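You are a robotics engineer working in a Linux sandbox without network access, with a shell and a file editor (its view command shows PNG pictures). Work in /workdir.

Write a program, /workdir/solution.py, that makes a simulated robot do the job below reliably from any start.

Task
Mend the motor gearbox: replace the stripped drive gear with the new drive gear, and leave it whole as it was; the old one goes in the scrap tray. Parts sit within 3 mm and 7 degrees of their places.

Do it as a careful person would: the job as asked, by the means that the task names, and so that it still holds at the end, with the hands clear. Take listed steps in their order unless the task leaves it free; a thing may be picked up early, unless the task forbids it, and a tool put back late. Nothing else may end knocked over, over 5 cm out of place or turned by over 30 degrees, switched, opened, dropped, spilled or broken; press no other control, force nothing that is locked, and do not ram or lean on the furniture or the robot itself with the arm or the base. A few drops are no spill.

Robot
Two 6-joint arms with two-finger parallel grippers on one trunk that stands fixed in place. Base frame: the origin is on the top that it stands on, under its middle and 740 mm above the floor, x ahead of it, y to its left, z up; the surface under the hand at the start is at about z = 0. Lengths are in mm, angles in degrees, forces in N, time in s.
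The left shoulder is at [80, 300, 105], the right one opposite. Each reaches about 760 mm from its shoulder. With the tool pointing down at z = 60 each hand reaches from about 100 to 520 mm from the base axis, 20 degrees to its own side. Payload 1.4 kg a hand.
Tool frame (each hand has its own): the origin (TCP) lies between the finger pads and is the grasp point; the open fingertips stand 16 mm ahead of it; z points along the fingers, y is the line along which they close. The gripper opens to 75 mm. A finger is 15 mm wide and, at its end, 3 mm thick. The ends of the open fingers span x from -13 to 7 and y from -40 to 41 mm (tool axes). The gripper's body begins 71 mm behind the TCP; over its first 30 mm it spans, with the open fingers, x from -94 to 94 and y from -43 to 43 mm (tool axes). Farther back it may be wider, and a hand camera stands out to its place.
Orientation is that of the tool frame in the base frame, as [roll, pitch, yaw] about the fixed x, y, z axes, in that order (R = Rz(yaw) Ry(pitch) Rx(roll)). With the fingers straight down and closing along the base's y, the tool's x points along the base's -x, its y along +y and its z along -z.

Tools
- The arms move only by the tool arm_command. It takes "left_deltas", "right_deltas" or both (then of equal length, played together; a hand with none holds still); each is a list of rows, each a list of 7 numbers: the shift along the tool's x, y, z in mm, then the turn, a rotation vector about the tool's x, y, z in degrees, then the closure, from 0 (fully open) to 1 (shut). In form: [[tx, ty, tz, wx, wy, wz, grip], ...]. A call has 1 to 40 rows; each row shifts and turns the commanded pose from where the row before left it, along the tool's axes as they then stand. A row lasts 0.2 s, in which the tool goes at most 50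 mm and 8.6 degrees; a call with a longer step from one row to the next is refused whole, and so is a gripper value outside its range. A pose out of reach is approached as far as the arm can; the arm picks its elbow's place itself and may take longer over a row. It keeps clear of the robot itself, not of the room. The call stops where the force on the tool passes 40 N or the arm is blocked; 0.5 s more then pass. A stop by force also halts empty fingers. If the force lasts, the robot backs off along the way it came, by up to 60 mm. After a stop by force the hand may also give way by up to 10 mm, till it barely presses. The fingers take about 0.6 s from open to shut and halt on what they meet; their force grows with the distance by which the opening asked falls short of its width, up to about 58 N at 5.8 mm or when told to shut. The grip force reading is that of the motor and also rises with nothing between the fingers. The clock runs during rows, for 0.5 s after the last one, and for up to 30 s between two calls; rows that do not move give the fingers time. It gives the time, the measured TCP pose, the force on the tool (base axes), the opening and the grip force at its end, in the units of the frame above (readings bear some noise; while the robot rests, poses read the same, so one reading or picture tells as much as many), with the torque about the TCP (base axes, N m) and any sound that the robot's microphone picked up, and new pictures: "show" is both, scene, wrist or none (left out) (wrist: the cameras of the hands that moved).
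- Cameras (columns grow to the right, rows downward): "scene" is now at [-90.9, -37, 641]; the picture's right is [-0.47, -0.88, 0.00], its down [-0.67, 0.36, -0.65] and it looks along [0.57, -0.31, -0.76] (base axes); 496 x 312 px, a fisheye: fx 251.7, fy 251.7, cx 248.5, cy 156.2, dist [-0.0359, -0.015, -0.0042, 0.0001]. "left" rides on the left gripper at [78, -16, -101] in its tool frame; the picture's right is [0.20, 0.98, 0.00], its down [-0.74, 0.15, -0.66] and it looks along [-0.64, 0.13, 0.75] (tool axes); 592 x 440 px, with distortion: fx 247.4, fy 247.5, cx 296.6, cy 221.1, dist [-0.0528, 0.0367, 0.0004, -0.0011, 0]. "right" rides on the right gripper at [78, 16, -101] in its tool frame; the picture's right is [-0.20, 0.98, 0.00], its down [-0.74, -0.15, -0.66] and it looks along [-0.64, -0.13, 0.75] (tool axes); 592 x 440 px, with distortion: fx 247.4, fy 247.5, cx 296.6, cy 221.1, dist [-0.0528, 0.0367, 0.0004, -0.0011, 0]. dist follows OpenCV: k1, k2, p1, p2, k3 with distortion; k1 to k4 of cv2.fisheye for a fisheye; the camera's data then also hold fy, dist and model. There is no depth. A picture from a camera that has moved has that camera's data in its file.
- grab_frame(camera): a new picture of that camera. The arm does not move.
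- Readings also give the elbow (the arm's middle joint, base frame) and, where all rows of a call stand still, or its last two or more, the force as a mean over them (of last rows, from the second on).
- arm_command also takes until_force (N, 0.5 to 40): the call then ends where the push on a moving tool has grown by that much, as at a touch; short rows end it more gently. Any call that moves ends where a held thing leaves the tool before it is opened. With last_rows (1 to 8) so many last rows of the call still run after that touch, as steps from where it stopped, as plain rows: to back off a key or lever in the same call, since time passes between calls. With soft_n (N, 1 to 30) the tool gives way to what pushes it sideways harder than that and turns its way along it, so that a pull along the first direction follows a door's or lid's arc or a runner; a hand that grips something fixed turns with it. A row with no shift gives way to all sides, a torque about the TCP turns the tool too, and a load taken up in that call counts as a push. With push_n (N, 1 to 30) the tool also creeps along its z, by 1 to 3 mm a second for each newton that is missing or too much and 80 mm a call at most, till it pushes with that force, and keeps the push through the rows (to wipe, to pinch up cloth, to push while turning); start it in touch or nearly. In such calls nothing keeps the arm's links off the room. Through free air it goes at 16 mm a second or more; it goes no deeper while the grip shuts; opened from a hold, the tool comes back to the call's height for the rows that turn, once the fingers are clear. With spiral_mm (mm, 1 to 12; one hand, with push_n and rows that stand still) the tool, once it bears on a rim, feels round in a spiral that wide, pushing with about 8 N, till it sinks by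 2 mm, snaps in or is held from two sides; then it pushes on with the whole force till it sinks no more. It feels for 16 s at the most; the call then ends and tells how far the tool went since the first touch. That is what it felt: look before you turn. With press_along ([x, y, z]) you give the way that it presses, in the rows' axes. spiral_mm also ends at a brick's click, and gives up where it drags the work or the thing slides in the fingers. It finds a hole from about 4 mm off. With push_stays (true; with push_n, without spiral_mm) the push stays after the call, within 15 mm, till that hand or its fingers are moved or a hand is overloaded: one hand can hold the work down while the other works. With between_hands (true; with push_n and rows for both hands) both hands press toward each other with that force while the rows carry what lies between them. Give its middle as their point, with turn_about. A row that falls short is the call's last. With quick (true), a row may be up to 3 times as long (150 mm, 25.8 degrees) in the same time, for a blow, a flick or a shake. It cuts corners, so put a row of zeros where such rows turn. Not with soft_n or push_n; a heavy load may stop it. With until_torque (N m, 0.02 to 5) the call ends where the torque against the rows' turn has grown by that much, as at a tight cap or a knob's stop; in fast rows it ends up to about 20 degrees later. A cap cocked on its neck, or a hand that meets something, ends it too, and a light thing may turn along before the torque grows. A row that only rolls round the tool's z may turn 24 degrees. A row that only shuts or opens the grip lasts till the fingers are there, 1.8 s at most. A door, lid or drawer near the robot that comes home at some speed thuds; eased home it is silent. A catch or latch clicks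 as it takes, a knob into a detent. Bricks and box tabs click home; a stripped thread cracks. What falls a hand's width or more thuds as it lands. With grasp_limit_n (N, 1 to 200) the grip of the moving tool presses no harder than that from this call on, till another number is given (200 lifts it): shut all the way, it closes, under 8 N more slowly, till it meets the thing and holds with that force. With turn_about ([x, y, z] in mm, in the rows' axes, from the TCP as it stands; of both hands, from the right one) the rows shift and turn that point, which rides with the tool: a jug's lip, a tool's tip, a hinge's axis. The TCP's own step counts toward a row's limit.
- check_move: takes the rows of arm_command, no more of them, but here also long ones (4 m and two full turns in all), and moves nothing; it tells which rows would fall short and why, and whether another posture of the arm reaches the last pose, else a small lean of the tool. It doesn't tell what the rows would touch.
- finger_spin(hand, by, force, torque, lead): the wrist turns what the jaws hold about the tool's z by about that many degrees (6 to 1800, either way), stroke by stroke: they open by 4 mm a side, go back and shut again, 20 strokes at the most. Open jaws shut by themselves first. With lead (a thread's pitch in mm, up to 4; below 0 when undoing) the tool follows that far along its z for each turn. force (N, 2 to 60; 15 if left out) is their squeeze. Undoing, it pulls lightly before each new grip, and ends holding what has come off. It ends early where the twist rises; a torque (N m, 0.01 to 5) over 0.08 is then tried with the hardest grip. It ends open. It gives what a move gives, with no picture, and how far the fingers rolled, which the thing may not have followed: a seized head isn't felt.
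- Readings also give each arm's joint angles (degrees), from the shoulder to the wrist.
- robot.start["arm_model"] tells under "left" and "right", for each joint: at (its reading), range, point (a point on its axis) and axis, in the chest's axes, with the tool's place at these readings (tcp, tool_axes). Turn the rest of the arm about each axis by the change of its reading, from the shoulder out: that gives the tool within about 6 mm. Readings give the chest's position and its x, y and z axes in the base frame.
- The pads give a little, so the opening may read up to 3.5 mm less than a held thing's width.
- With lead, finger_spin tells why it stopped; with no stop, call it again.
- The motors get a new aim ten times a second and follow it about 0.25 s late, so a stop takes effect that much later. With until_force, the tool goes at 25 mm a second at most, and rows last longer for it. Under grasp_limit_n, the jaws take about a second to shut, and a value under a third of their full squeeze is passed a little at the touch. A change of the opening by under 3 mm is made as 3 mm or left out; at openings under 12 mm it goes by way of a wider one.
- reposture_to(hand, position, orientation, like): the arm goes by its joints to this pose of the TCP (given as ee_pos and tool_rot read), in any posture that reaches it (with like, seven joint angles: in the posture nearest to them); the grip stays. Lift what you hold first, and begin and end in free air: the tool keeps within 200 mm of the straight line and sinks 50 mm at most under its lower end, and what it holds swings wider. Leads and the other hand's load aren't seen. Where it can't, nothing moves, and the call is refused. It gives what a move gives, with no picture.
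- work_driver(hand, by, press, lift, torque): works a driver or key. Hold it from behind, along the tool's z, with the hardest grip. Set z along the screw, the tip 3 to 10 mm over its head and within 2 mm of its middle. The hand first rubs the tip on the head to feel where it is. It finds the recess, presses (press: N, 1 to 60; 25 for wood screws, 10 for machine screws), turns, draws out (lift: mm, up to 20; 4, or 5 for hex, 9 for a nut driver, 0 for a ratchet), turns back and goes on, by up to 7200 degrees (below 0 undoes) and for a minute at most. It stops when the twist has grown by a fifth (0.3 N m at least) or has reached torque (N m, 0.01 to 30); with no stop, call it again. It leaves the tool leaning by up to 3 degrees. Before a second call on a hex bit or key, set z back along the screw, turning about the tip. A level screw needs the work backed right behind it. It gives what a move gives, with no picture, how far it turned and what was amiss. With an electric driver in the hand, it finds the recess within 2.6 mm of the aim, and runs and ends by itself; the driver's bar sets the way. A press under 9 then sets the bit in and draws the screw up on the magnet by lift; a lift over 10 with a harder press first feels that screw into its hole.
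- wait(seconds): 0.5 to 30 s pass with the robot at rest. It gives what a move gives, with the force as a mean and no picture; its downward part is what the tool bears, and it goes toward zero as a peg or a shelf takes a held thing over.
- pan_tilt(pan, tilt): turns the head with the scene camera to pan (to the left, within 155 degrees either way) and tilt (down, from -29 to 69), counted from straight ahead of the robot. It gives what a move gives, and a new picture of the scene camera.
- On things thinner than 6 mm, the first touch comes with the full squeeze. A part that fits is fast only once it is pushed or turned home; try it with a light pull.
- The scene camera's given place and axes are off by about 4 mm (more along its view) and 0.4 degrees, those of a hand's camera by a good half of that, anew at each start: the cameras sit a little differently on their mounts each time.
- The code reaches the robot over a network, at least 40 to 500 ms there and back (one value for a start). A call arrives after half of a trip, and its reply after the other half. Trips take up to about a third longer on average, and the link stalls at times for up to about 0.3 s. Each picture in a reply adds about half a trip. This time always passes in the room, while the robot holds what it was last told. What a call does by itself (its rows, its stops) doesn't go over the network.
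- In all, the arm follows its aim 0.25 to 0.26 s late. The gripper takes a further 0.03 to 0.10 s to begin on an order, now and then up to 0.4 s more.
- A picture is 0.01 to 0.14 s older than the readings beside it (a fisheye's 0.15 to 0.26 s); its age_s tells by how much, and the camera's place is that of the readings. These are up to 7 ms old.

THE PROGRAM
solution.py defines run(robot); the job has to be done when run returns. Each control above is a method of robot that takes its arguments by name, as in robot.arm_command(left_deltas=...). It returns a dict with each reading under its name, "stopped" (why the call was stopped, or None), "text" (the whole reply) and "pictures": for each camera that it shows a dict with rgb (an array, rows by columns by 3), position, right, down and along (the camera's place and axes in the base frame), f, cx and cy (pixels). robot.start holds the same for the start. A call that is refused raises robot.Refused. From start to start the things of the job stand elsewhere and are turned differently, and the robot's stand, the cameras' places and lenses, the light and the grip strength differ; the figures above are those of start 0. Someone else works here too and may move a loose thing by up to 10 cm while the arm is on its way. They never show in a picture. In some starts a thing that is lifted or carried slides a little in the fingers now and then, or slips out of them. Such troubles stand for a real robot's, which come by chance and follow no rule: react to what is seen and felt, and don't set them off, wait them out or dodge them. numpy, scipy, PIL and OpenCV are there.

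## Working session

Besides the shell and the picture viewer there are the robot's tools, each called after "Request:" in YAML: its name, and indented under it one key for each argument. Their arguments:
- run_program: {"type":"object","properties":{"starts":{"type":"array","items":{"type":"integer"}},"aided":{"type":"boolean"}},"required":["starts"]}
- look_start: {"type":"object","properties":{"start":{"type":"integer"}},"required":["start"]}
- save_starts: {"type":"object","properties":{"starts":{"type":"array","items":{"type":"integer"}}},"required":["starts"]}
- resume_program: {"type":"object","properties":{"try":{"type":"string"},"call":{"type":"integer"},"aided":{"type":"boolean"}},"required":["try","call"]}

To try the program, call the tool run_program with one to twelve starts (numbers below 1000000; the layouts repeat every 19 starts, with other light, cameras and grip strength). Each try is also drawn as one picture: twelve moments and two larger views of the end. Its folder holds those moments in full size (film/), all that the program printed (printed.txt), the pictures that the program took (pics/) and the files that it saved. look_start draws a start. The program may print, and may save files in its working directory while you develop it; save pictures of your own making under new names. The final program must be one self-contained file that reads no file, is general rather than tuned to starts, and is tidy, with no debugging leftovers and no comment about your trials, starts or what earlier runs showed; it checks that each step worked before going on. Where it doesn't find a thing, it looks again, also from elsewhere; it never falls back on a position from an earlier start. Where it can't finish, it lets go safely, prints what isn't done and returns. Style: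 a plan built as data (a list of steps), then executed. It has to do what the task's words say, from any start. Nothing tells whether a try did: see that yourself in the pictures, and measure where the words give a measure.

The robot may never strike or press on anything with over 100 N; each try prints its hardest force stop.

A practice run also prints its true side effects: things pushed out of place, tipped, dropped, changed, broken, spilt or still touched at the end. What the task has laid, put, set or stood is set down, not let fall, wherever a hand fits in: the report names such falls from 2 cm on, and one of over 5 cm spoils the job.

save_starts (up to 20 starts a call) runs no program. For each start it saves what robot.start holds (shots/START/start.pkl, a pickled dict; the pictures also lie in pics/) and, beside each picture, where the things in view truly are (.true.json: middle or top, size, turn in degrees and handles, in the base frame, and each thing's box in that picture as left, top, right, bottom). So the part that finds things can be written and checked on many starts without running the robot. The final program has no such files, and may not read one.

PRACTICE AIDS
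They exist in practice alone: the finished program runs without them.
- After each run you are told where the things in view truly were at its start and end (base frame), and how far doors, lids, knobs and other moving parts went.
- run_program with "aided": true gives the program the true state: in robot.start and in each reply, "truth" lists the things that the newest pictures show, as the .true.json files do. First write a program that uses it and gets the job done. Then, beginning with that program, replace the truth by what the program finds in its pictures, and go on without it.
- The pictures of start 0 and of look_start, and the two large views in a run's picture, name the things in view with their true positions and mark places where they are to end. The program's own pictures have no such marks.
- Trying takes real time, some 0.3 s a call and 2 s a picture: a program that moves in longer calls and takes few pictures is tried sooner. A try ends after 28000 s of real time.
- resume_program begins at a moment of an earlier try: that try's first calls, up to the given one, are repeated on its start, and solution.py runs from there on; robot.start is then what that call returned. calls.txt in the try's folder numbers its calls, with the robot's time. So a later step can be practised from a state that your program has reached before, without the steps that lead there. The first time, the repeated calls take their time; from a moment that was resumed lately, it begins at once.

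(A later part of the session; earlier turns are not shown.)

```bash
cd /workdir && cat src/h_search.py src/i_plan.py
```

```text
# ----------------------------------------------------------------------------- the search for a missing thing

TILE = 80  # pixels within which a thing's look is taken to stay the same
CLOSE = 330  # mm within which a picture tells how a part lies
PROMISING, LIKELY, CERTAIN = 1.0, 3.0, 6.0  # scores of a lead
LOOKALIKES = {"cover": 180 * np.eye(3), "ratchet": [(180, 0, 0)],  # turns after which a thing looks much the same
              "case": [(0, 0, yaw) for yaw in range(0, 360, 15)], "board": [(0, 0, 180)],
              "spares": [(0, 0, yaw) for yaw in (90, 180, 270)]}


@dataclass
class Lead:
    """A pose that a missing thing may have, with what the pictures say of it."""
    pose: np.ndarray
    centre: np.ndarray
    score: float
    witnesses: int  # pictures from close by that bear it out


class Search:
    """Goes through the pictures taken since a thing went missing, and keeps the best leads."""

    def __init__(self, bench, thing):
        self.bench, self.thing, self.is_part = bench, thing, thing.name in STANCES
        self.views, self.leads, self.inspected = [], [], []
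        riders = [other for other in bench.things.values() if thing in other.lineage()[:-1]]
        self.shapes = [other.shape for other in [thing, *riders]]
        self.seats = [np.eye(4), *(other.seat_on(thing) for other in riders)]
        self.doubt = (6, 6, 6, 15, 15, 15 if thing.name == "cover" else 0.02) if self.is_part else (8, 8, 4, 0.4, 0.4, 6)
        self.hints = [] if thing.last_seen is None else [thing.last_seen] + [
            pose for pose in bench.sockets(thing).values() if np.linalg.norm((pose - thing.last_seen)[:2, 3]) < 60]

    def attitudes(self):
        """The poses, a few degrees apart, in which the thing's middle may be over a point of a level face."""
        if not self.is_part:
            return [upright(0, 0, yaw) for yaw in range(0, 90 if self.thing.name == "tray" else 360, 10)]
        poses, step = [], 15 if self.thing.height > 100 else 30
        for stance in STANCES[self.thing.name]:
            poses += [upright(0, 0, yaw) @ stance.pose() for yaw in range(0, stance.period or 1, step)]
            if not stance.period and self.thing.height < 20:
                poses += [frame(UP * 0.7 * self.thing.radius, turn(42 * bearing(yaw))) @ stance.pose()
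                          for yaw in range(0, 360, 60)]
        return [shifted(pose, self.thing.centre(pose) * (-1, -1, 0)) for pose in poses]

    def grounds(self):
        """Points all over each face that the thing may rest on, with the thing to which that face belongs."""
        (x0, x1), (y0, y1) = TABLE
        points = np.stack(np.meshgrid(np.arange(x0, x1, 2.0), np.arange(y0, y1, 2.0), [0.0]), axis=-1).reshape(-1, 3)
        under, heights = self.bench.floors(points)
        for floor in dict.fromkeys(under) if self.is_part else [None]:
            on = under == floor
            yield floor, points[on] + UP * heights[on, None]
            if floor is self.bench.things["case"]:
                yield floor, points[on] + UP * 64

    def guesses(self, view):
        """The poses at which a picture looks most like the thing."""
        back, attitudes, guesses = inverse(view.eye), self.attitudes(), []
        size = self.thing.radius
        for floor, points in self.grounds():
            local = carry(back, points + UP * min(size, self.thing.height / 2))
            pixels, distance = view.project(local), np.linalg.norm(local, axis=1)
            gaps = np.clip(size * view.focal[0] / distance / 6, 2, 5).round()
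            kept = np.flatnonzero((local[:, 2] > 0.3 * distance) & (distance < 1.9 * view.eye[2, 3]) & view.inside(pixels))
            kept = kept[np.unique(pixels[kept] // (0.8 * gaps[kept, None]) @ (1, 1000), return_index=True)[1]]
            kept = kept[~view.hides(local[kept])]
            tiles = pixels[kept] // TILE @ (1, 1000)
            under = [(floor.shape, back @ floor.pose())] if floor else []
            for tile in set(tiles):
                spots, gap = points[kept[tiles == tile]], np.median(gaps[kept[tiles == tile]]).round()
                here = (self.best_spot(view, under, attitude, spots, gap) for attitude in attitudes)
                guesses += sorted(here, key=lambda guess: -guess[0])[:2 if self.is_part else 6]
        return [pose for _, pose in sorted(guesses, key=lambda guess: -guess[0])[:10]]

    def best_spot(self, view, under, attitude, spots, gap):
        """Of some spots near one another, the one at which the picture is most like the thing in this attitude."""
        back, centre = inverse(view.eye), spots.mean(axis=0)
        edges = self.see(view, under, back @ shifted(attitude, centre))
        weight = edges.length * np.clip(np.linalg.norm(edges.step, axis=1), 0, 0.5)
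        if weight.sum() < 4:
            return -1.0, attitude
        chosen = self.bench.rng.choice(len(weight), 80, p=weight / weight.sum())
        moves = edges.slopes[chosen] @ (back[:3, :3] @ (spots - centre).T)
        scores = edges.likeness(view, moves.transpose(2, 0, 1), gap, chosen).mean(axis=1)
        return scores.max() * min(weight.sum(), 60) ** 0.25, shifted(attitude, spots[scores.argmax()])

    def see(self, view, scene, pose):
        bodies = [(shape, pose @ seat) for shape, seat in zip(self.shapes, self.seats)] + scene
        edges = sight(view, *zip(*bodies), len(self.shapes))
        edges.body[:] = 0
        return edges

    def judge(self, pose):
        """Fits the thing, from near a pose, to the nearest pictures that have it in view."""
        middle, results = self.thing.middle, []
        places = {view: carry(inverse(view.eye), self.thing.centre(pose)) for view in self.views}
        views = sorted((view for view, place in places.items() if place[2] > 30 and view.inside(view.project(place), 0)
                        and not view.hides(place[None])[0]), key=lambda view: np.linalg.norm(places[view]))
        mean, cov = np.zeros(6), np.diag(np.square(self.doubt))

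        def moved(values):
            return pose @ middle @ nudge(values) @ inverse(middle)

        for view in views[:4]:
            def place(values):
                return [inverse(view.eye) @ moved(values)]

            def see(poses):
                return self.see(view, view.scene, poses[0])

            fit = refine(view, see, place, mean, cov, search(view, see, place, mean, cov, self.bench.rng))
            results.append((*fit.weakest, np.linalg.norm(places[view])))
            mean, cov = fit.values, 2 * fit.cov + np.diag(np.minimum(self.doubt, 1.5) ** 2)
        shown, found, distance = np.reshape(results, (-1, 3)).T
        return Lead(moved(mean), self.thing.centre(moved(mean)), np.sqrt(shown) @ (found - (0.35 if self.is_part else 0.25)),
                    np.count_nonzero((shown > 25) & (found > 0.4) & (distance < CLOSE)))

    def plausible(self, pose):
        """Does the thing at this pose rest on something, and not sink into it?"""
        if not self.is_part or any(np.linalg.norm(self.thing.centre(pose) - self.thing.centre(place)) < 4
                                   for place in self.bench.sockets(self.thing).values()):
            return True
        points = carry(pose, self.thing.outline)
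        gaps = [points[:, 2].min()]
        for other in self.bench.known():
            local = carry(inverse(other.pose()), points)
            gaps += [solid.distance(local).min() for solid in other.shape]
        return -5 < gaps[0] and -4.5 < min(gaps) < 7

    def add(self, view):
        """Weighs the old leads, the hints and new guesses against one more picture."""
        self.views.append(view)
        leads = [self.judge(pose) for pose in [*self.hints, *(lead.pose for lead in self.leads), *self.guesses(view)]]
        if leads:
            best = max(leads, key=lambda lead: lead.score).pose
            leads += [self.judge(self.thing.turned(best, by)) for by in LOOKALIKES.get(self.thing.name, ())]
        self.leads = []
        for lead in sorted(leads, key=lambda lead: -lead.score):
            if len(self.leads) < 4 and self.plausible(lead.pose) and not self.near(lead.centre, 15):
                self.leads.append(lead)

    def near(self, point, within):
        return [lead for lead in self.leads if np.linalg.norm(lead.centre - point) < within]

    def best(self, score):
        return self.leads[0] if self.leads and self.leads[0].score > score else None

    def settled(self):
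        lead = self.best(CERTAIN if self.is_part else LIKELY)
        return lead is not None and (not self.is_part or lead.witnesses >= 2)

    def hunch(self):
        """The place of the best lead for a part that has not yet been looked at from close by, or None."""
        for lead in self.leads if self.is_part and len(self.inspected) < 8 else ():
            if lead.score > PROMISING and all(np.linalg.norm(lead.centre - old) > 30 for old in self.inspected):
                self.inspected.append(lead.centre)
                return lead.centre
        return None


# ----------------------------------------------------------------------------- grasps, places and routes

ROOM = 24  # mm kept between a travelling hand and anything else
MARGINS = (10, 5, 0)  # mm to spare where a hand works: the most that can be had is taken
JAW_GAP = 18  # mm by which the open fingers are wider than a part
BACK_OFF = 55  # mm from which one hand comes straight in to take a part from the other
COURSES = np.array((0, 15, -15, 30, -30, 50, -50, 70, -70, 90, -90))  # of the fingers, from the arm's own heading
LOOKOUTS = ((85, 130), (72, 120), (78, 170), (58, 110), (70, 200), (58, 235))  # pitch and height of a hand that looks


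@dataclass(frozen=True)
class Grasp:
    """In a part's frame: the tool, and a frame between the pads with x along the fingers' course and y across it."""
    tool: np.ndarray
    pivot: np.ndarray
    width: float

    def spread(self):
        return min(self.width + JAW_GAP, FULL_WIDTH)

    def backed(self, by):
        return self.tool @ frame((0, 0, -by))


def grasp_of(stance, course, pitch, higher=0):
    """The grasp of a part in this stance that has its middle between the pads."""
    axes, back, toe = tool_axes(course, pitch), inverse(stance.pose()), stance.toe + higher
    place = -axes @ (1, 0, 14)
    place[2] = toe - (axes @ (5.7, 0, 16))[2]
    return Grasp(back @ frame(place, axes), back @ upright(0, 0, course, toe + 4), stance.width)


def hold_of(arm):
    """The grasp by which a hand holds its part."""
    return Grasp(inverse(arm.held.seat_on(arm)), arm.held.pivot, arm.held_width)


def parking(arm):
    """Where a hand waits: up, drawn in and off the middle of the table."""
    course = 45 if arm.side == "left" else 0
    return frame(np.r_[arm.points[0, :2], 235] + 230 * bearing(course), tool_axes(course, 58))


def placed(balls, poses):
    """All the balls at all the poses."""
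    return np.vstack([np.c_[carry(pose, balls[:, :3]), balls[:, 3]] for pose in poses])


def body_of(part):
    """Points all over a part, as balls in its frame."""
    points = np.vstack([part.outline * (share, share, 1) for share in (1, 0.5)])
    return np.c_[points, np.zeros(len(points))]


def gap_of(balls, others):
    return (cdist(balls[:, :3], others[:, :3]) - balls[:, 3:] - others[:, 3]).min()


def axes_of(first, second):
    """Axes with x along `first`, and y toward `second`."""
    third = unit(np.cross(first, second))
    return np.c_[unit(first), np.cross(third, unit(first)), third]


class Planner:
    """Chooses among the ways of doing a thing one that is within reach and clear of all that is known."""

    def __init__(self, bench):
        self.bench = bench

    def load(self, arm):
        """Balls, in the tool's frame, that hold the hand and what it carries."""
        balls = [arm.balls(width) for width in (arm.width, arm.opening or arm.width)]
        return np.vstack(balls + [placed(body_of(arm.held), [arm.held.seat_on(arm)])] if arm.held else balls)

    def room(self, arm, balls, without=None, floor=None):
        """The least gap between an arm's balls and all but the thing `without`; or all that is higher than `floor`."""
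        middles, other = balls[:, :3], self.bench.other(arm)
        gaps = [solid.distance(middles) - 10 for solid in OFF_LIMITS]
        if floor is None:
            blind = not all(self.bench.things[name].known() for name in FIXTURES)
            gaps.append(middles[:, 2] - 180 * blind)
        if other.offers:
            theirs = placed(self.load(other), [other.pose()])
            gaps.append((cdist(middles, theirs[:, :3]) - theirs[:, 3]).min(axis=1))
        else:
            waits = parking(other)
            gaps.append(PARKED_ARM.distance(carry(inverse(upright(*waits[:2, 3], course_of(waits))), middles)))
        for thing, pose in self.bench.obstacles():
            if thing is not without:
                local = carry(inverse(pose), middles)
                gaps += [solid.distance(local) for solid in thing.shape
                         if floor is None or abs(pose[2, 2]) < 0.98 or carry(pose, UP * solid.z1)[2] > floor + 1]
        return (np.min(gaps, axis=0) - balls[:, 3]).min()

    def rise(self, part, pose, grasp):
        """How far the hand goes straight down to, and up from, a part at this pose."""
        rises = [30, carry(pose, part.outline)[:, 2].max() + 15 - carry(pose @ grasp.tool, (5.7, 0, 16))[2]]
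        for parent, place in self.bench.sockets(part).items():
            if np.linalg.norm((place - pose)[:2, 3]) < 15:
                rises.append(socket_of(part, parent).stops[0] + 10 - pose[2, 3])
        return max(rises)

    def suits(self, arm, part, pose, grasp, margin):
        """Can the open hand go straight down to the part at this pose, and up again?"""
        if not 160 + 4 * margin < arm.polar(pose[:3, 3])[1] < 720:
            return False
        poses = [above(pose @ grasp.tool, height) for height in np.linspace(0, self.rise(part, pose, grasp), 5)]
        balls, floor = placed(arm.balls(grasp.spread()), poses), carry(pose, part.outline)[:, 2].min()
        return ((balls[:, 2] - balls[:, 3]).min() > floor - 4.5 and self.room(arm, balls, part, floor) > margin - 3
                and arm.joints_for(poses[0], margin=2 + 0.4 * margin) is not None
                and arm.joints_for(poses[-1], margin=1 + 0.4 * margin, tips=(0, 4 - 0.4 * margin)) is not None)

    def holds(self, part, pose, margin, every):
        """The arms and grasps that can take a part at this pose; of grasps that differ only in spin, one or `every`."""
        stance, foot = footing(part.name, pose)
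        for pitch, arm in product(stance.pitches, self.bench.nearest(pose[:3, 3])):
            courses = [] if stance.period else arm.polar(pose[:3, 3])[0] - heading(foot[:3, 0]) + COURSES
            grasps = (grasp_of(stance, course, pitch) for course in [*courses, 0, 180])
            fitting = (grasp for grasp in grasps if self.suits(arm, part, pose, grasp, margin))
            yield from ((arm, grasp) for grasp in islice(fitting, None if every or stance.period else 1))

    def spots(self, arm, part, parent):
        """Free places for a part on a thing's floor or on the table, in that thing's frame, the handiest first."""
        height, *half = FLOORS[parent.name] if parent else (0, 150, 500)
        counts = (np.array(half) - part.radius - 8) // 14
        spots = np.stack(np.meshgrid(*(14 * np.arange(-count, count + 1) for count in counts), [height]), axis=-1)
        spots = spots.reshape(-1, 3) + (0 if parent else (300, 0, 0))
        places, free = carry(pose_of(parent), spots), []
        reaches = {other: np.linalg.norm(places[:, :2] - other.points[0, :2], axis=1) for other in self.bench.arms}
        if parent is None:
            costs = sum(np.abs(reach - 330) for reach in reaches.values())
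        elif parent.name == "board":
            to_case = np.linalg.norm(places - self.bench.things["case"].pose()[:3, 3], axis=1)
            costs = np.abs(reaches[arm] - 290) + to_case * (0.5 if part.height < 20 else -0.3)
        else:
            costs = np.linalg.norm(spots[:, :2], axis=1)
        for i in np.argsort(costs):
            column = np.array([(*places[i] + UP * z, part.radius) for z in (5, part.height)])
            if all(np.linalg.norm(spots[i] - spot) > 22 for spot in free) and self.room(arm, column, part, height) > 14:
                free.append(spots[i])
            if len(free) == (24 if parent else 8):
                break
        return free

    def route(self, arm, goal):
        """Joint angles along the lowest clear way to a pose."""
        end, balls, routes = arm.joints_for(goal, tips=SMALL_TIPS), self.load(arm), []
        if end is None:
            raise Mishap(f"the {arm.side} hand cannot reach {goal[:3, 3].round()}")
        at_ends = self.room(arm, placed(balls, [arm.pose(), goal]))
        for height in range(int(min(arm.pose()[2, 3], goal[2, 3])), 340, 15):
            knots = [arm.joints, self.raised(arm, arm.pose(), height), self.raised(arm, goal, height), end]
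            if any(knot is None for knot in knots):
                continue
            legs = [np.linspace(a, b, 2 + int(np.abs(b - a).max() / 1.5)) for a, b in zip(knots, knots[1:])]
            up, across, down = (self.room(arm, placed(balls, [arm.pose(joints=joints) for joints in leg])) for leg in legs)
            if min(up, down) > min(3, at_ends - 3) and across > min(3, at_ends - 1):
                routes.append((min(across, min(up, down) + max(0, ROOM + 3 - at_ends), ROOM), np.vstack(legs)))
                if routes[-1][0] == ROOM:
                    break
        if not routes:
            raise Mishap(f"the {arm.side} hand has no clear way to {goal[:3, 3].round()}")
        return max(routes, key=lambda route: route[0] // 3)[1]

    @staticmethod
    def raised(arm, pose, height):
        """Joint angles that have the tool over this pose at `height` or more, tipped if need be."""
        course, reach = arm.polar(pose[:3, 3])
        lift = max(0, height - pose[2, 3])
        outward = bearing(course) * np.clip(220 - reach, 0, lift)
        return arm.joints_for(shifted(pose, UP * lift + outward), tips=range(0, 46, 3))

    def vantage(self, arm, point, aside):
        """A clear pose from which the hand's camera has a point in plain view, or None."""
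        course, balls = arm.polar(point)[0] + aside, self.load(arm)
        for (pitch, height), ahead in product(LOOKOUTS, (24, 16, 29, 8)):
            pose = frame(UP * height, tool_axes(course, pitch))
            eye = carry(pose, arm.mount[:3, 3])
            back = (eye[2] - point[2]) / np.tan(np.radians(pitch - ahead)) + eye @ bearing(course)
            pose = shifted(pose, point * (1, 1, 0) - bearing(course) * back)
            if (arm.polar(pose[:3, 3])[1] > 170 and arm.joints_for(pose, margin=3) is not None
                    and self.room(arm, placed(balls, [pose])) > ROOM):
                return pose
        return None


class Errand:
    """Chooses the next step that brings a part nearer to its target."""

    def __init__(self, planner, part, target):
        self.planner, self.bench, self.part, self.target = planner, planner.bench, part, target
        self.spots, self.leads_on = cache(planner.spots), cache(self.goes_direct_from)

    def steps(self):
        """Steps of the best kind that can be done, as (skill, arguments): each by another grasp."""
        part, held = self.part, isinstance(self.part.parent, Arm)
        holds = cache(lambda margin, every: [(part.parent, hold_of(part.parent))] if held
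                      else list(self.planner.holds(part, part.pose(), margin, every)))
        for sequel in (partial(self.direct, spin=False), self.direct, self.relay, self.handover, self.dump):
            any_found = False
            for margin in MARGINS:
                for arm, grasp in holds(margin, isinstance(sequel, partial) and self.target.name == "case"):
                    for step in islice(sequel(arm, grasp, margin), 1):
                        any_found = True
                        yield step if held else ("take", arm, part, grasp)
            if any_found:
                return

    def seats(self, arm, grasp, margin, parent, courses):
        """The places on `parent` at which a part can be stood by this grasp; with no `courses`, turned as it was."""
        part, base, socket = self.part, pose_of(parent), socket_of(self.part, parent)
        if grasp.tool[2, 2] > -0.6 or part.name == "armature" and not socket:
            return
        for spot in [socket.place] if socket else self.spots(arm, part, parent):
            away = arm.polar(carry(base, spot))[0] - heading(base[:3, 0]) - course_of(grasp.tool)
            for yaw in [0] if courses is None else away + courses:
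                seat = upright(*spot[:2], yaw, spot[2])
                if self.planner.suits(arm, part, base @ seat, grasp, margin):
                    yield seat

    def direct(self, arm, grasp, margin, spin=True):
        """Straight to the target; on the case a part is turned as it was, unless it is round and may `spin`."""
        courses = COURSES if socket_of(self.part, self.target) else COURSES[:5]
        if self.target.name == "case" and (not spin or self.part.name == "cover"):
            courses = None
        return (("put", arm, self.target, seat) for seat in self.seats(arm, grasp, margin, self.target, courses))

    def goes_direct_from(self, x, y, z, yaw):
        holds = self.planner.holds(self.part, upright(x, y, yaw, z), 3, False)
        return any(next(self.direct(arm, grasp, 3), None) for arm, grasp in holds)

    def relay(self, arm, grasp, margin):
        """To a place from which the other hand or another grasp can take it on."""
        for parent in [None] if self.part.name != "armature" else self.bench.sockets(self.part).keys() - {self.target}:
            for seat in self.seats(arm, grasp, margin, parent, COURSES):
                pose = pose_of(parent) @ seat
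                if self.leads_on(*pose[:3, 3].round(), heading(pose[:3, 0]) // 5 * 5 * (self.part.name == "cover")):
                    yield "put", arm, parent, seat

    def handover(self, arm, grasp, margin):
        """To the other hand, which takes it by a grasp that can stand it upright."""
        part, other, stance = self.part, self.bench.other(arm), STANCES[self.part.name][0]
        mine = np.vstack([placed(arm.balls(grasp.width), [grasp.tool]),
                          placed(arm.balls(grasp.spread()), [grasp.backed(by) for by in (0, 15, 30)])])
        seconds = []
        for course, pitch, higher in product(range(0, 360, stance.period or 30), sorted({*stance.pitches, 52}),
                                             range(0, max(1, int(part.height - stance.toe - 14)), 8)[:3]):
            second = grasp_of(stance, course, pitch, higher)
            sight_line = np.linspace(carry(second.tool, other.mount[:3, 3]), second.pivot[:3, 3], 8)[:-2]
            theirs = np.vstack([placed(other.balls(second.width), [second.tool]), np.c_[sight_line, np.full(6, 4)],
                                placed(other.balls(second.spread()), [second.backed(by) for by in (0, 15, 30)])])
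            seconds.append((min(gap_of(mine, theirs), 15) - 0.2 * higher, second))
        for gap, second in sorted(seconds, key=lambda pair: -pair[0])[:30]:
            if gap > margin / 2 - 1:
                yield from (("hand_over", arm, second, pose) for pose in self.meetings(arm, grasp, second, margin))

    def meetings(self, arm, grasp, second, margin):
        """Poses of the part in free air at which both hands can work on it."""
        other, ours, theirs = self.bench.other(arm), grasp.tool[:3, 2], second.tool[:3, 2]
        for dip, swing, x, z in product((45, 70, 20, 0), (0, 20, -20), (300, 240), (270, 220)):
            across, onward = turn(UP * swing) @ (0, -arm.outward, 0), tool_axes(swing, dip)[:, 2]
            rotation = axes_of(across, onward) @ axes_of(ours - theirs, ours + theirs).T
            pose = frame((x, 0, z) - rotation @ second.pivot[:3, 3], rotation)
            tools = [(hand, pose @ each.backed(by)) for hand, each in ((arm, grasp), (other, second)) for by in (0, BACK_OFF)]
            if ((pose @ second.tool @ other.mount)[2, 2] < 0.25
                    and all(hand.joints_for(tool, margin=5 + margin) is not None for hand, tool in tools)
                    and all(self.planner.room(hand, placed(hand.balls(FULL_WIDTH), [tool]), self.part) > ROOM
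                            for hand, tool in tools)):
                yield pose

    def dump(self, arm, grasp, margin):
        """To a free spot of the table just as it is held, which lays down a ring that stood on its edge."""
        for pitch, spot in product((52, 70, 88), self.spots(arm, self.part, None)):
            pose = frame(rotation=tool_axes(arm.polar(spot)[0], pitch)) @ inverse(grasp.tool)
            lowest = min(carry(pose, self.part.outline)[:, 2].min(), carry(pose @ grasp.tool, (5.7, 0, 16))[2] - 1.5)
            seat = shifted(pose, spot - (*self.part.centre(pose)[:2], lowest))
            if self.planner.suits(arm, self.part, seat, grasp, margin):
                yield "put", arm, None, seat
```

```bash
cd /workdir && cat src/j_skill.py src/k_run.py
```

```text
# ----------------------------------------------------------------------------- skills

HELD_DOUBT = (0.7, 0.4, 0.6, 0.6, 0.8, 0.4)  # along the fingers' course, across it and up; and about these
POSTURE_DOUBT = (0.2, 0.3, 0.3, 1.5, 1.5, 1.0)  # of the joints' offsets in a posture that is new to an arm
GLANCES = ((320, 60, 0), (330, 260, 0), (380, -130, 0))  # where the head looks
SWEEP = [np.array((x, y, 0.0)) for x in (150, 310, 470) for y in range(-330, 620, 185)]  # and where the hands do
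TRIES = 7


class Worker:
    """What the robot can do with the things on the bench. Each skill checks its outcome and raises Mishap."""

    def __init__(self, robot):
        self.bench = Bench(robot)
        self.planner = Planner(self.bench)
        self.exits = {}  # for a hand at its work, the direction in which it leaves and the level at which it is free
        self.parked = set()
        self.vouched = set()  # things that were missed, but then found where they had been
        self.failures = 0  # in the present step

    # ---- going about

    def look(self, arm, *expected):
        """Learns from a hand's picture, which must not speak against the things that it should show."""
        self.bench.look(arm)
        for thing in (thing for each in expected if each for thing in each.lineage()):
            loose = thing.name != "rest" and not isinstance(thing.parent, Arm)
            if loose and thing not in self.vouched and self.bench.seen.get(thing, 1) < GONE:
                raise Lost(thing)

    def leave(self, arm):
        """Takes a hand straight out from its work."""
        direction, level = self.exits.get(arm, (UP, 0))
        for _ in range(3):
            short = level - arm.pose()[:3, 3] @ direction
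            if short > 4:
                arm.go(shifted(arm.pose(), short * direction), pace=8 if arm.held else 15)
        self.exits.pop(arm, None)

    def park(self, arm):
        if arm not in self.parked:
            self.leave(arm)
            arm.follow(self.planner.route(arm, parking(arm)), pace=20 if arm.held else 35, look=False)
            self.parked.add(arm)

    def travel(self, arm, goal):
        if not self.bench.other(arm).offers:
            self.park(self.bench.other(arm))
        self.leave(arm)
        self.parked.discard(arm)
        arm.follow(self.planner.route(arm, goal), pace=20 if arm.held else 35)

    def settle(self, arm, aim, within, *expected):
        """Brings the tool to a pose that each new picture may correct."""
        for _ in range(4):
            if span(arm.pose(), aim()) < 4 * within and np.linalg.norm(gap_between(arm.pose(), aim())[:3]) < within:
                break
            arm.go(aim(), pace=12)
            self.look(arm, *expected)

    def begin(self):
        for arm in self.bench.arms:
            arm.find_mount(self.bench.rng)
        self.clear()

    def clear(self):
        for arm in sorted(self.bench.arms, key=lambda arm: arm.offers):
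            self.park(arm)

    # ---- finding

    def views_of(self, point, count):
        """Brings a free hand's camera to bear on a point from one side after another."""
        free = [arm for arm in self.bench.nearest(point) if not arm.held]
        for arm, aside in product(free, (0, 45, -45, 80, -80)):
            arm.opening = 15
            goal = self.planner.vantage(arm, point, aside) if count else None
            if goal is not None:
                self.travel(arm, goal)
                count -= 1
                yield arm

    def first_views(self, search):
        """Cameras that bear on where a thing was last seen, then on the whole table."""
        last = GLANCES[0] if search.thing.last_seen is None else search.thing.last_seen[:3, 3] * (1, 1, 0)
        if search.is_part:
            yield from (arm for arm in self.bench.arms if arm not in self.parked)
            yield from self.views_of(last + UP * 15, 1)
        for point in GLANCES[:1 if search.is_part else None]:
            self.clear()
            self.bench.head.aim_at(point)
            yield self.bench.head
        for point in sorted(SWEEP, key=lambda point: np.linalg.norm(point - last)):
            yield from self.views_of(point, 1)

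    def all_views(self, search):
        """After each first view, close views of what seems to be the thing, for as long as it seems so."""
        for camera in self.first_views(search):
            yield camera
            while (point := search.hunch()) is not None:
                for arm in self.views_of(point, 4):
                    yield arm
                    if not any(lead.score > PROMISING for lead in search.near(point, 30)):
                        break

    def find(self, thing):
        """Looks for a thing until the pictures leave no doubt."""
        search = Search(self.bench, thing)
        for camera in self.all_views(search):
            search.add(self.bench.look(camera))
            if search.settled():
                break
        if search.best(LIKELY) is None:
            raise Stuck(f"the {thing.name} was not found")
        self.bench.adopt(thing, search.best(LIKELY).pose)
        if thing.last_seen is not None and span(thing.last_seen, thing.pose()) < 8:
            self.vouched.add(thing)
        self.bench.look(camera)

    def notice(self, thing):
        """Looks with the head for a thing that only has to be kept clear of."""
        search = Search(self.bench, thing)
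        for point in GLANCES:
            if not search.settled():
                self.bench.head.aim_at(point)
                search.add(self.bench.look(self.bench.head))
        if search.settled():
            self.bench.adopt(thing, search.best(LIKELY).pose)

    def survey(self, thing):
        """Looks at a thing from close by, which also tells how the arm's readings are off."""
        point = carry(thing.pose(), UP * thing.height / 2)
        arm = self.bench.nearest(point)[0]
        for aside in (20, -20):
            goal = self.planner.vantage(arm, point, aside)
            if goal is not None:
                self.travel(arm, goal)
                self.look(arm, thing)

    # ---- taking and putting

    def seize(self, arm, part, grasp, way_out, distance):
        """Comes in on a part from `distance` along `way_out`, and grips it."""
        def aim(by):
            return shifted(part.pose() @ grasp.tool, by * way_out)

        arm.opening = grasp.spread()
        self.travel(arm, aim(distance))
        self.look(arm, part)
        self.settle(arm, partial(aim, distance), 3, part)
        self.exits[arm] = way_out, aim(distance)[:3, 3] @ way_out
        for short in (0, 2, 3.5):  # fingers that meet a wider part under this one try higher up
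            self.settle(arm, partial(aim, short), 1.3, part)
            arm.grip(0)
            excess = arm.width - grasp.width
            if -3.5 < excess < 2.5:
                seat = inverse(arm.pose()) @ part.pose()
                part.put(arm, shifted(seat, carry(seat, grasp.pivot[:3, 3]) * (0, -1, 0)), HELD_DOUBT, grasp.pivot)
                arm.held, arm.held_width = part, arm.width
                arm.bear(WEIGHTS[part.name])
                return
            arm.grip(grasp.spread(), look=False)
            if excess < 0:
                break
        raise Lost(part)

    @staticmethod
    def let_go(arm):
        arm.held = None
        arm.bear(0)
        arm.grip(min(arm.held_width + JAW_GAP, FULL_WIDTH), look=False)

    def take(self, arm, part, grasp):
        """Grips a part and lifts it clear."""
        self.seize(arm, part, grasp, UP, self.planner.rise(part, part.pose(), grasp))
        self.leave(arm)
        self.look(arm)

    def hand_over(self, arm, grasp, pose):
        """Holds the part out at this pose, and has the other hand take it by this grasp."""
        part, other = arm.held, self.bench.other(arm)
        self.travel(arm, pose @ hold_of(arm).tool)
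        self.look(arm)
        arm.offers = True
        for each in (arm, other):
            self.bench.belief.blur(each.offsets, POSTURE_DOUBT)
        self.seize(other, part, grasp, -(part.pose() @ grasp.tool)[:3, 2], BACK_OFF)
        self.exits = {arm: (-arm.pose()[:3, 2], BACK_OFF - arm.pose()[:3, 3] @ arm.pose()[:3, 2])}
        arm.offers, other.offers = False, True
        self.let_go(arm)
        self.park(arm)
        other.offers = False
        for each in (arm, other):
            self.bench.belief.blur(each.offsets, POSTURE_DOUBT)
        self.look(other)

    def feel(self, arm, centre, radius):
        """Rubs the held part round on the rim that it rests on, pressing lightly, for it to sink in."""
        angles = np.arange(0, 541, 30)
        radii = radius * np.minimum(1, np.minimum(angles, 540 - angles) / 90)
        poses = [shifted(centre, size * bearing(angle)) for angle, size in zip(angles, radii)]
        arm.play(arm.through(poses)[1:], press=WEIGHTS[arm.held.name] + 1.5)

    def lower(self, arm, aim, within, home):
        """Lowers the held part to a pose, feeling for the way where it is held up; `home` presses it down there."""
        press = WEIGHTS[arm.held.name] + 1.5
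        arm.go(aim(), pace=5, press=press * home)
        for radius in (0, 2, 3, 4.5, 6, None):
            self.look(arm)
            high = arm.pose()[2, 3] - aim()[2, 3]
            if high < within:
                return
            if radius == 0:
                arm.go(aim(), pace=5, press=press)
            elif radius:
                self.feel(arm, above(aim(), high - 1), radius)
        raise Mishap(f"the {arm.held.name} stays {high:.0f} mm high")

    def put(self, arm, parent, seat):
        """Sets the held part down, lets go and makes sure that it stays."""
        part = arm.held
        socket, rise = socket_of(part, parent), self.planner.rise(part, pose_of(parent) @ seat, hold_of(arm))
        first, *stops = [stop - seat[2, 3] for stop in socket.stops] if socket else [8]

        def aim(height):
            return above(pose_of(parent) @ seat, height) @ hold_of(arm).tool

        self.travel(arm, aim(rise))
        self.look(arm, parent)
        self.exits[arm] = UP, aim(rise)[2, 3]
        self.settle(arm, partial(aim, first), 0.9 if socket else 3, parent)
        for stop in stops:
            self.lower(arm, partial(aim, stop), 2.5, False)
        self.lower(arm, partial(aim, 0), 1.8 if socket else 7, True)
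        where = inverse(pose_of(parent)) @ part.pose()
        part.strayed = False
        if socket:
            self.bench.mount(part, parent)
            part.seat = seat
        elif lean_of(seat) < 1:
            part.put(parent, upright(*where[:2, 3], heading(where[:3, 0]), seat[2, 3]), flat(1.2, 1.5 * (part.name == "cover")))
        else:
            part.lose()
        self.let_go(arm)
        self.leave(arm)
        if part.known():
            self.look(arm, part)
        else:
            self.find(part)

    def move(self, part, target):
        """Takes a part to its target: by way of the table or the other hand where no single grasp will do."""
        for _ in range(12):
            if part.parent is target and not part.strayed:
                return
            steps = list(islice(Errand(self.planner, part, target).steps(), 1 + 2 * self.failures))
            if not steps:
                break
            skill, *arguments = steps[-1]
            getattr(self, skill)(*arguments)
        if target.name != "tray" or isinstance(part.parent, Arm) or self.bench.floors(part.centre(part.pose())[None])[0][0] is not target:
            raise Stuck(f"the {part.name} cannot be brought to the {target.name}")

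    def confirm(self, part, target):
        """Looks once more that a part is on its target."""
        self.survey(part)
        self.move(part, target)

    # ---- mishaps

    def free_hands(self):
        """Takes both hands out from their work; one that has lost its part opens first."""
        for arm in self.bench.arms:
            if arm.slipped() and arm.held.parent is arm:
                arm.held.lose()
            if arm.held and arm.held.parent is not arm:
                self.let_go(arm)
        for arm in self.bench.arms:
            self.leave(arm)
        if any(arm.offers for arm in self.bench.arms):
            self.clear()
        for arm in self.bench.arms:
            arm.offers = False

    def regain(self, mishap):
        """After a mishap: finds what is missing, and sets a part that would not go in aside to be taken anew."""
        things = self.bench.things
        if isinstance(mishap, Lost) and not isinstance(mishap.thing.parent, Arm):
            mishap.thing.lose()
        self.free_hands()
        for name in (*FIXTURES, *STANCES):
            if things[name].seat is None and things[name].last_seen is not None:
                self.find(things[name])
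        for arm in self.bench.arms:
            if arm.held and not isinstance(mishap, Lost):
                self.move(arm.held, things["rest" if arm.held.name == "armature" else "board"])

    def perform(self, skill, names):
        """Does one step of the plan, trying again after each mishap."""
        mishap, self.vouched = None, set()
        for self.failures in range(TRIES):
            try:
                if mishap:
                    self.regain(mishap)
                return getattr(self, skill)(*(self.bench.things[name] for name in names))
            except Mishap as error:
                print(f"{skill} {' to '.join(names)}: {error}")
                mishap = error
        raise Stuck(mishap)

    def give_up(self):
        """Sets down what is held, and takes the hands clear."""
        for _ in range(3):
            try:
                self.free_hands()
                for arm in self.bench.arms:
                    if arm.held:
                        errand = Errand(self.planner, arm.held, None)
                        for _, *arguments in islice(errand.dump(arm, hold_of(arm), 0), 1):
                            self.put(*arguments)
                return self.clear()
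            except (Mishap, Stuck) as error:
                print(f"letting go: {error}")


# ----------------------------------------------------------------------------- the job

PLAN = [
    ("begin",),
    ("find", "tray"), ("find", "spares"), ("find", "board"), ("find", "case"), ("notice", "easel"),
    ("survey", "tray"), ("survey", "board"), ("survey", "case"),
    ("move", "coil", "board"),
    ("move", "armature", "rest"),
    ("move", "cover", "board"),
    ("move", "bearing", "board"),
    ("move", "ratchet", "board"),
    ("move", "spacer", "board"),
    ("move", "old gear", "tray"),
    ("move", "new gear", "case"),
    ("move", "spacer", "case"),
    ("move", "ratchet", "case"),
    ("move", "bearing", "case"),
    ("move", "cover", "case"),
    ("move", "armature", "case"),
    ("move", "coil", "case"),
    ("confirm", "old gear", "tray"),
    ("clear",),
]


def run(robot):
    worker = Worker(robot)
    for number, (skill, *names) in enumerate(PLAN):
        try:
            worker.perform(skill, names)
        except Stuck as reason:
            worker.give_up()
            print(f"Stopped, as {reason}. Not done:", "; ".join(" ".join(step) for step in PLAN[number:]))
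            return
    print("Done.")
```

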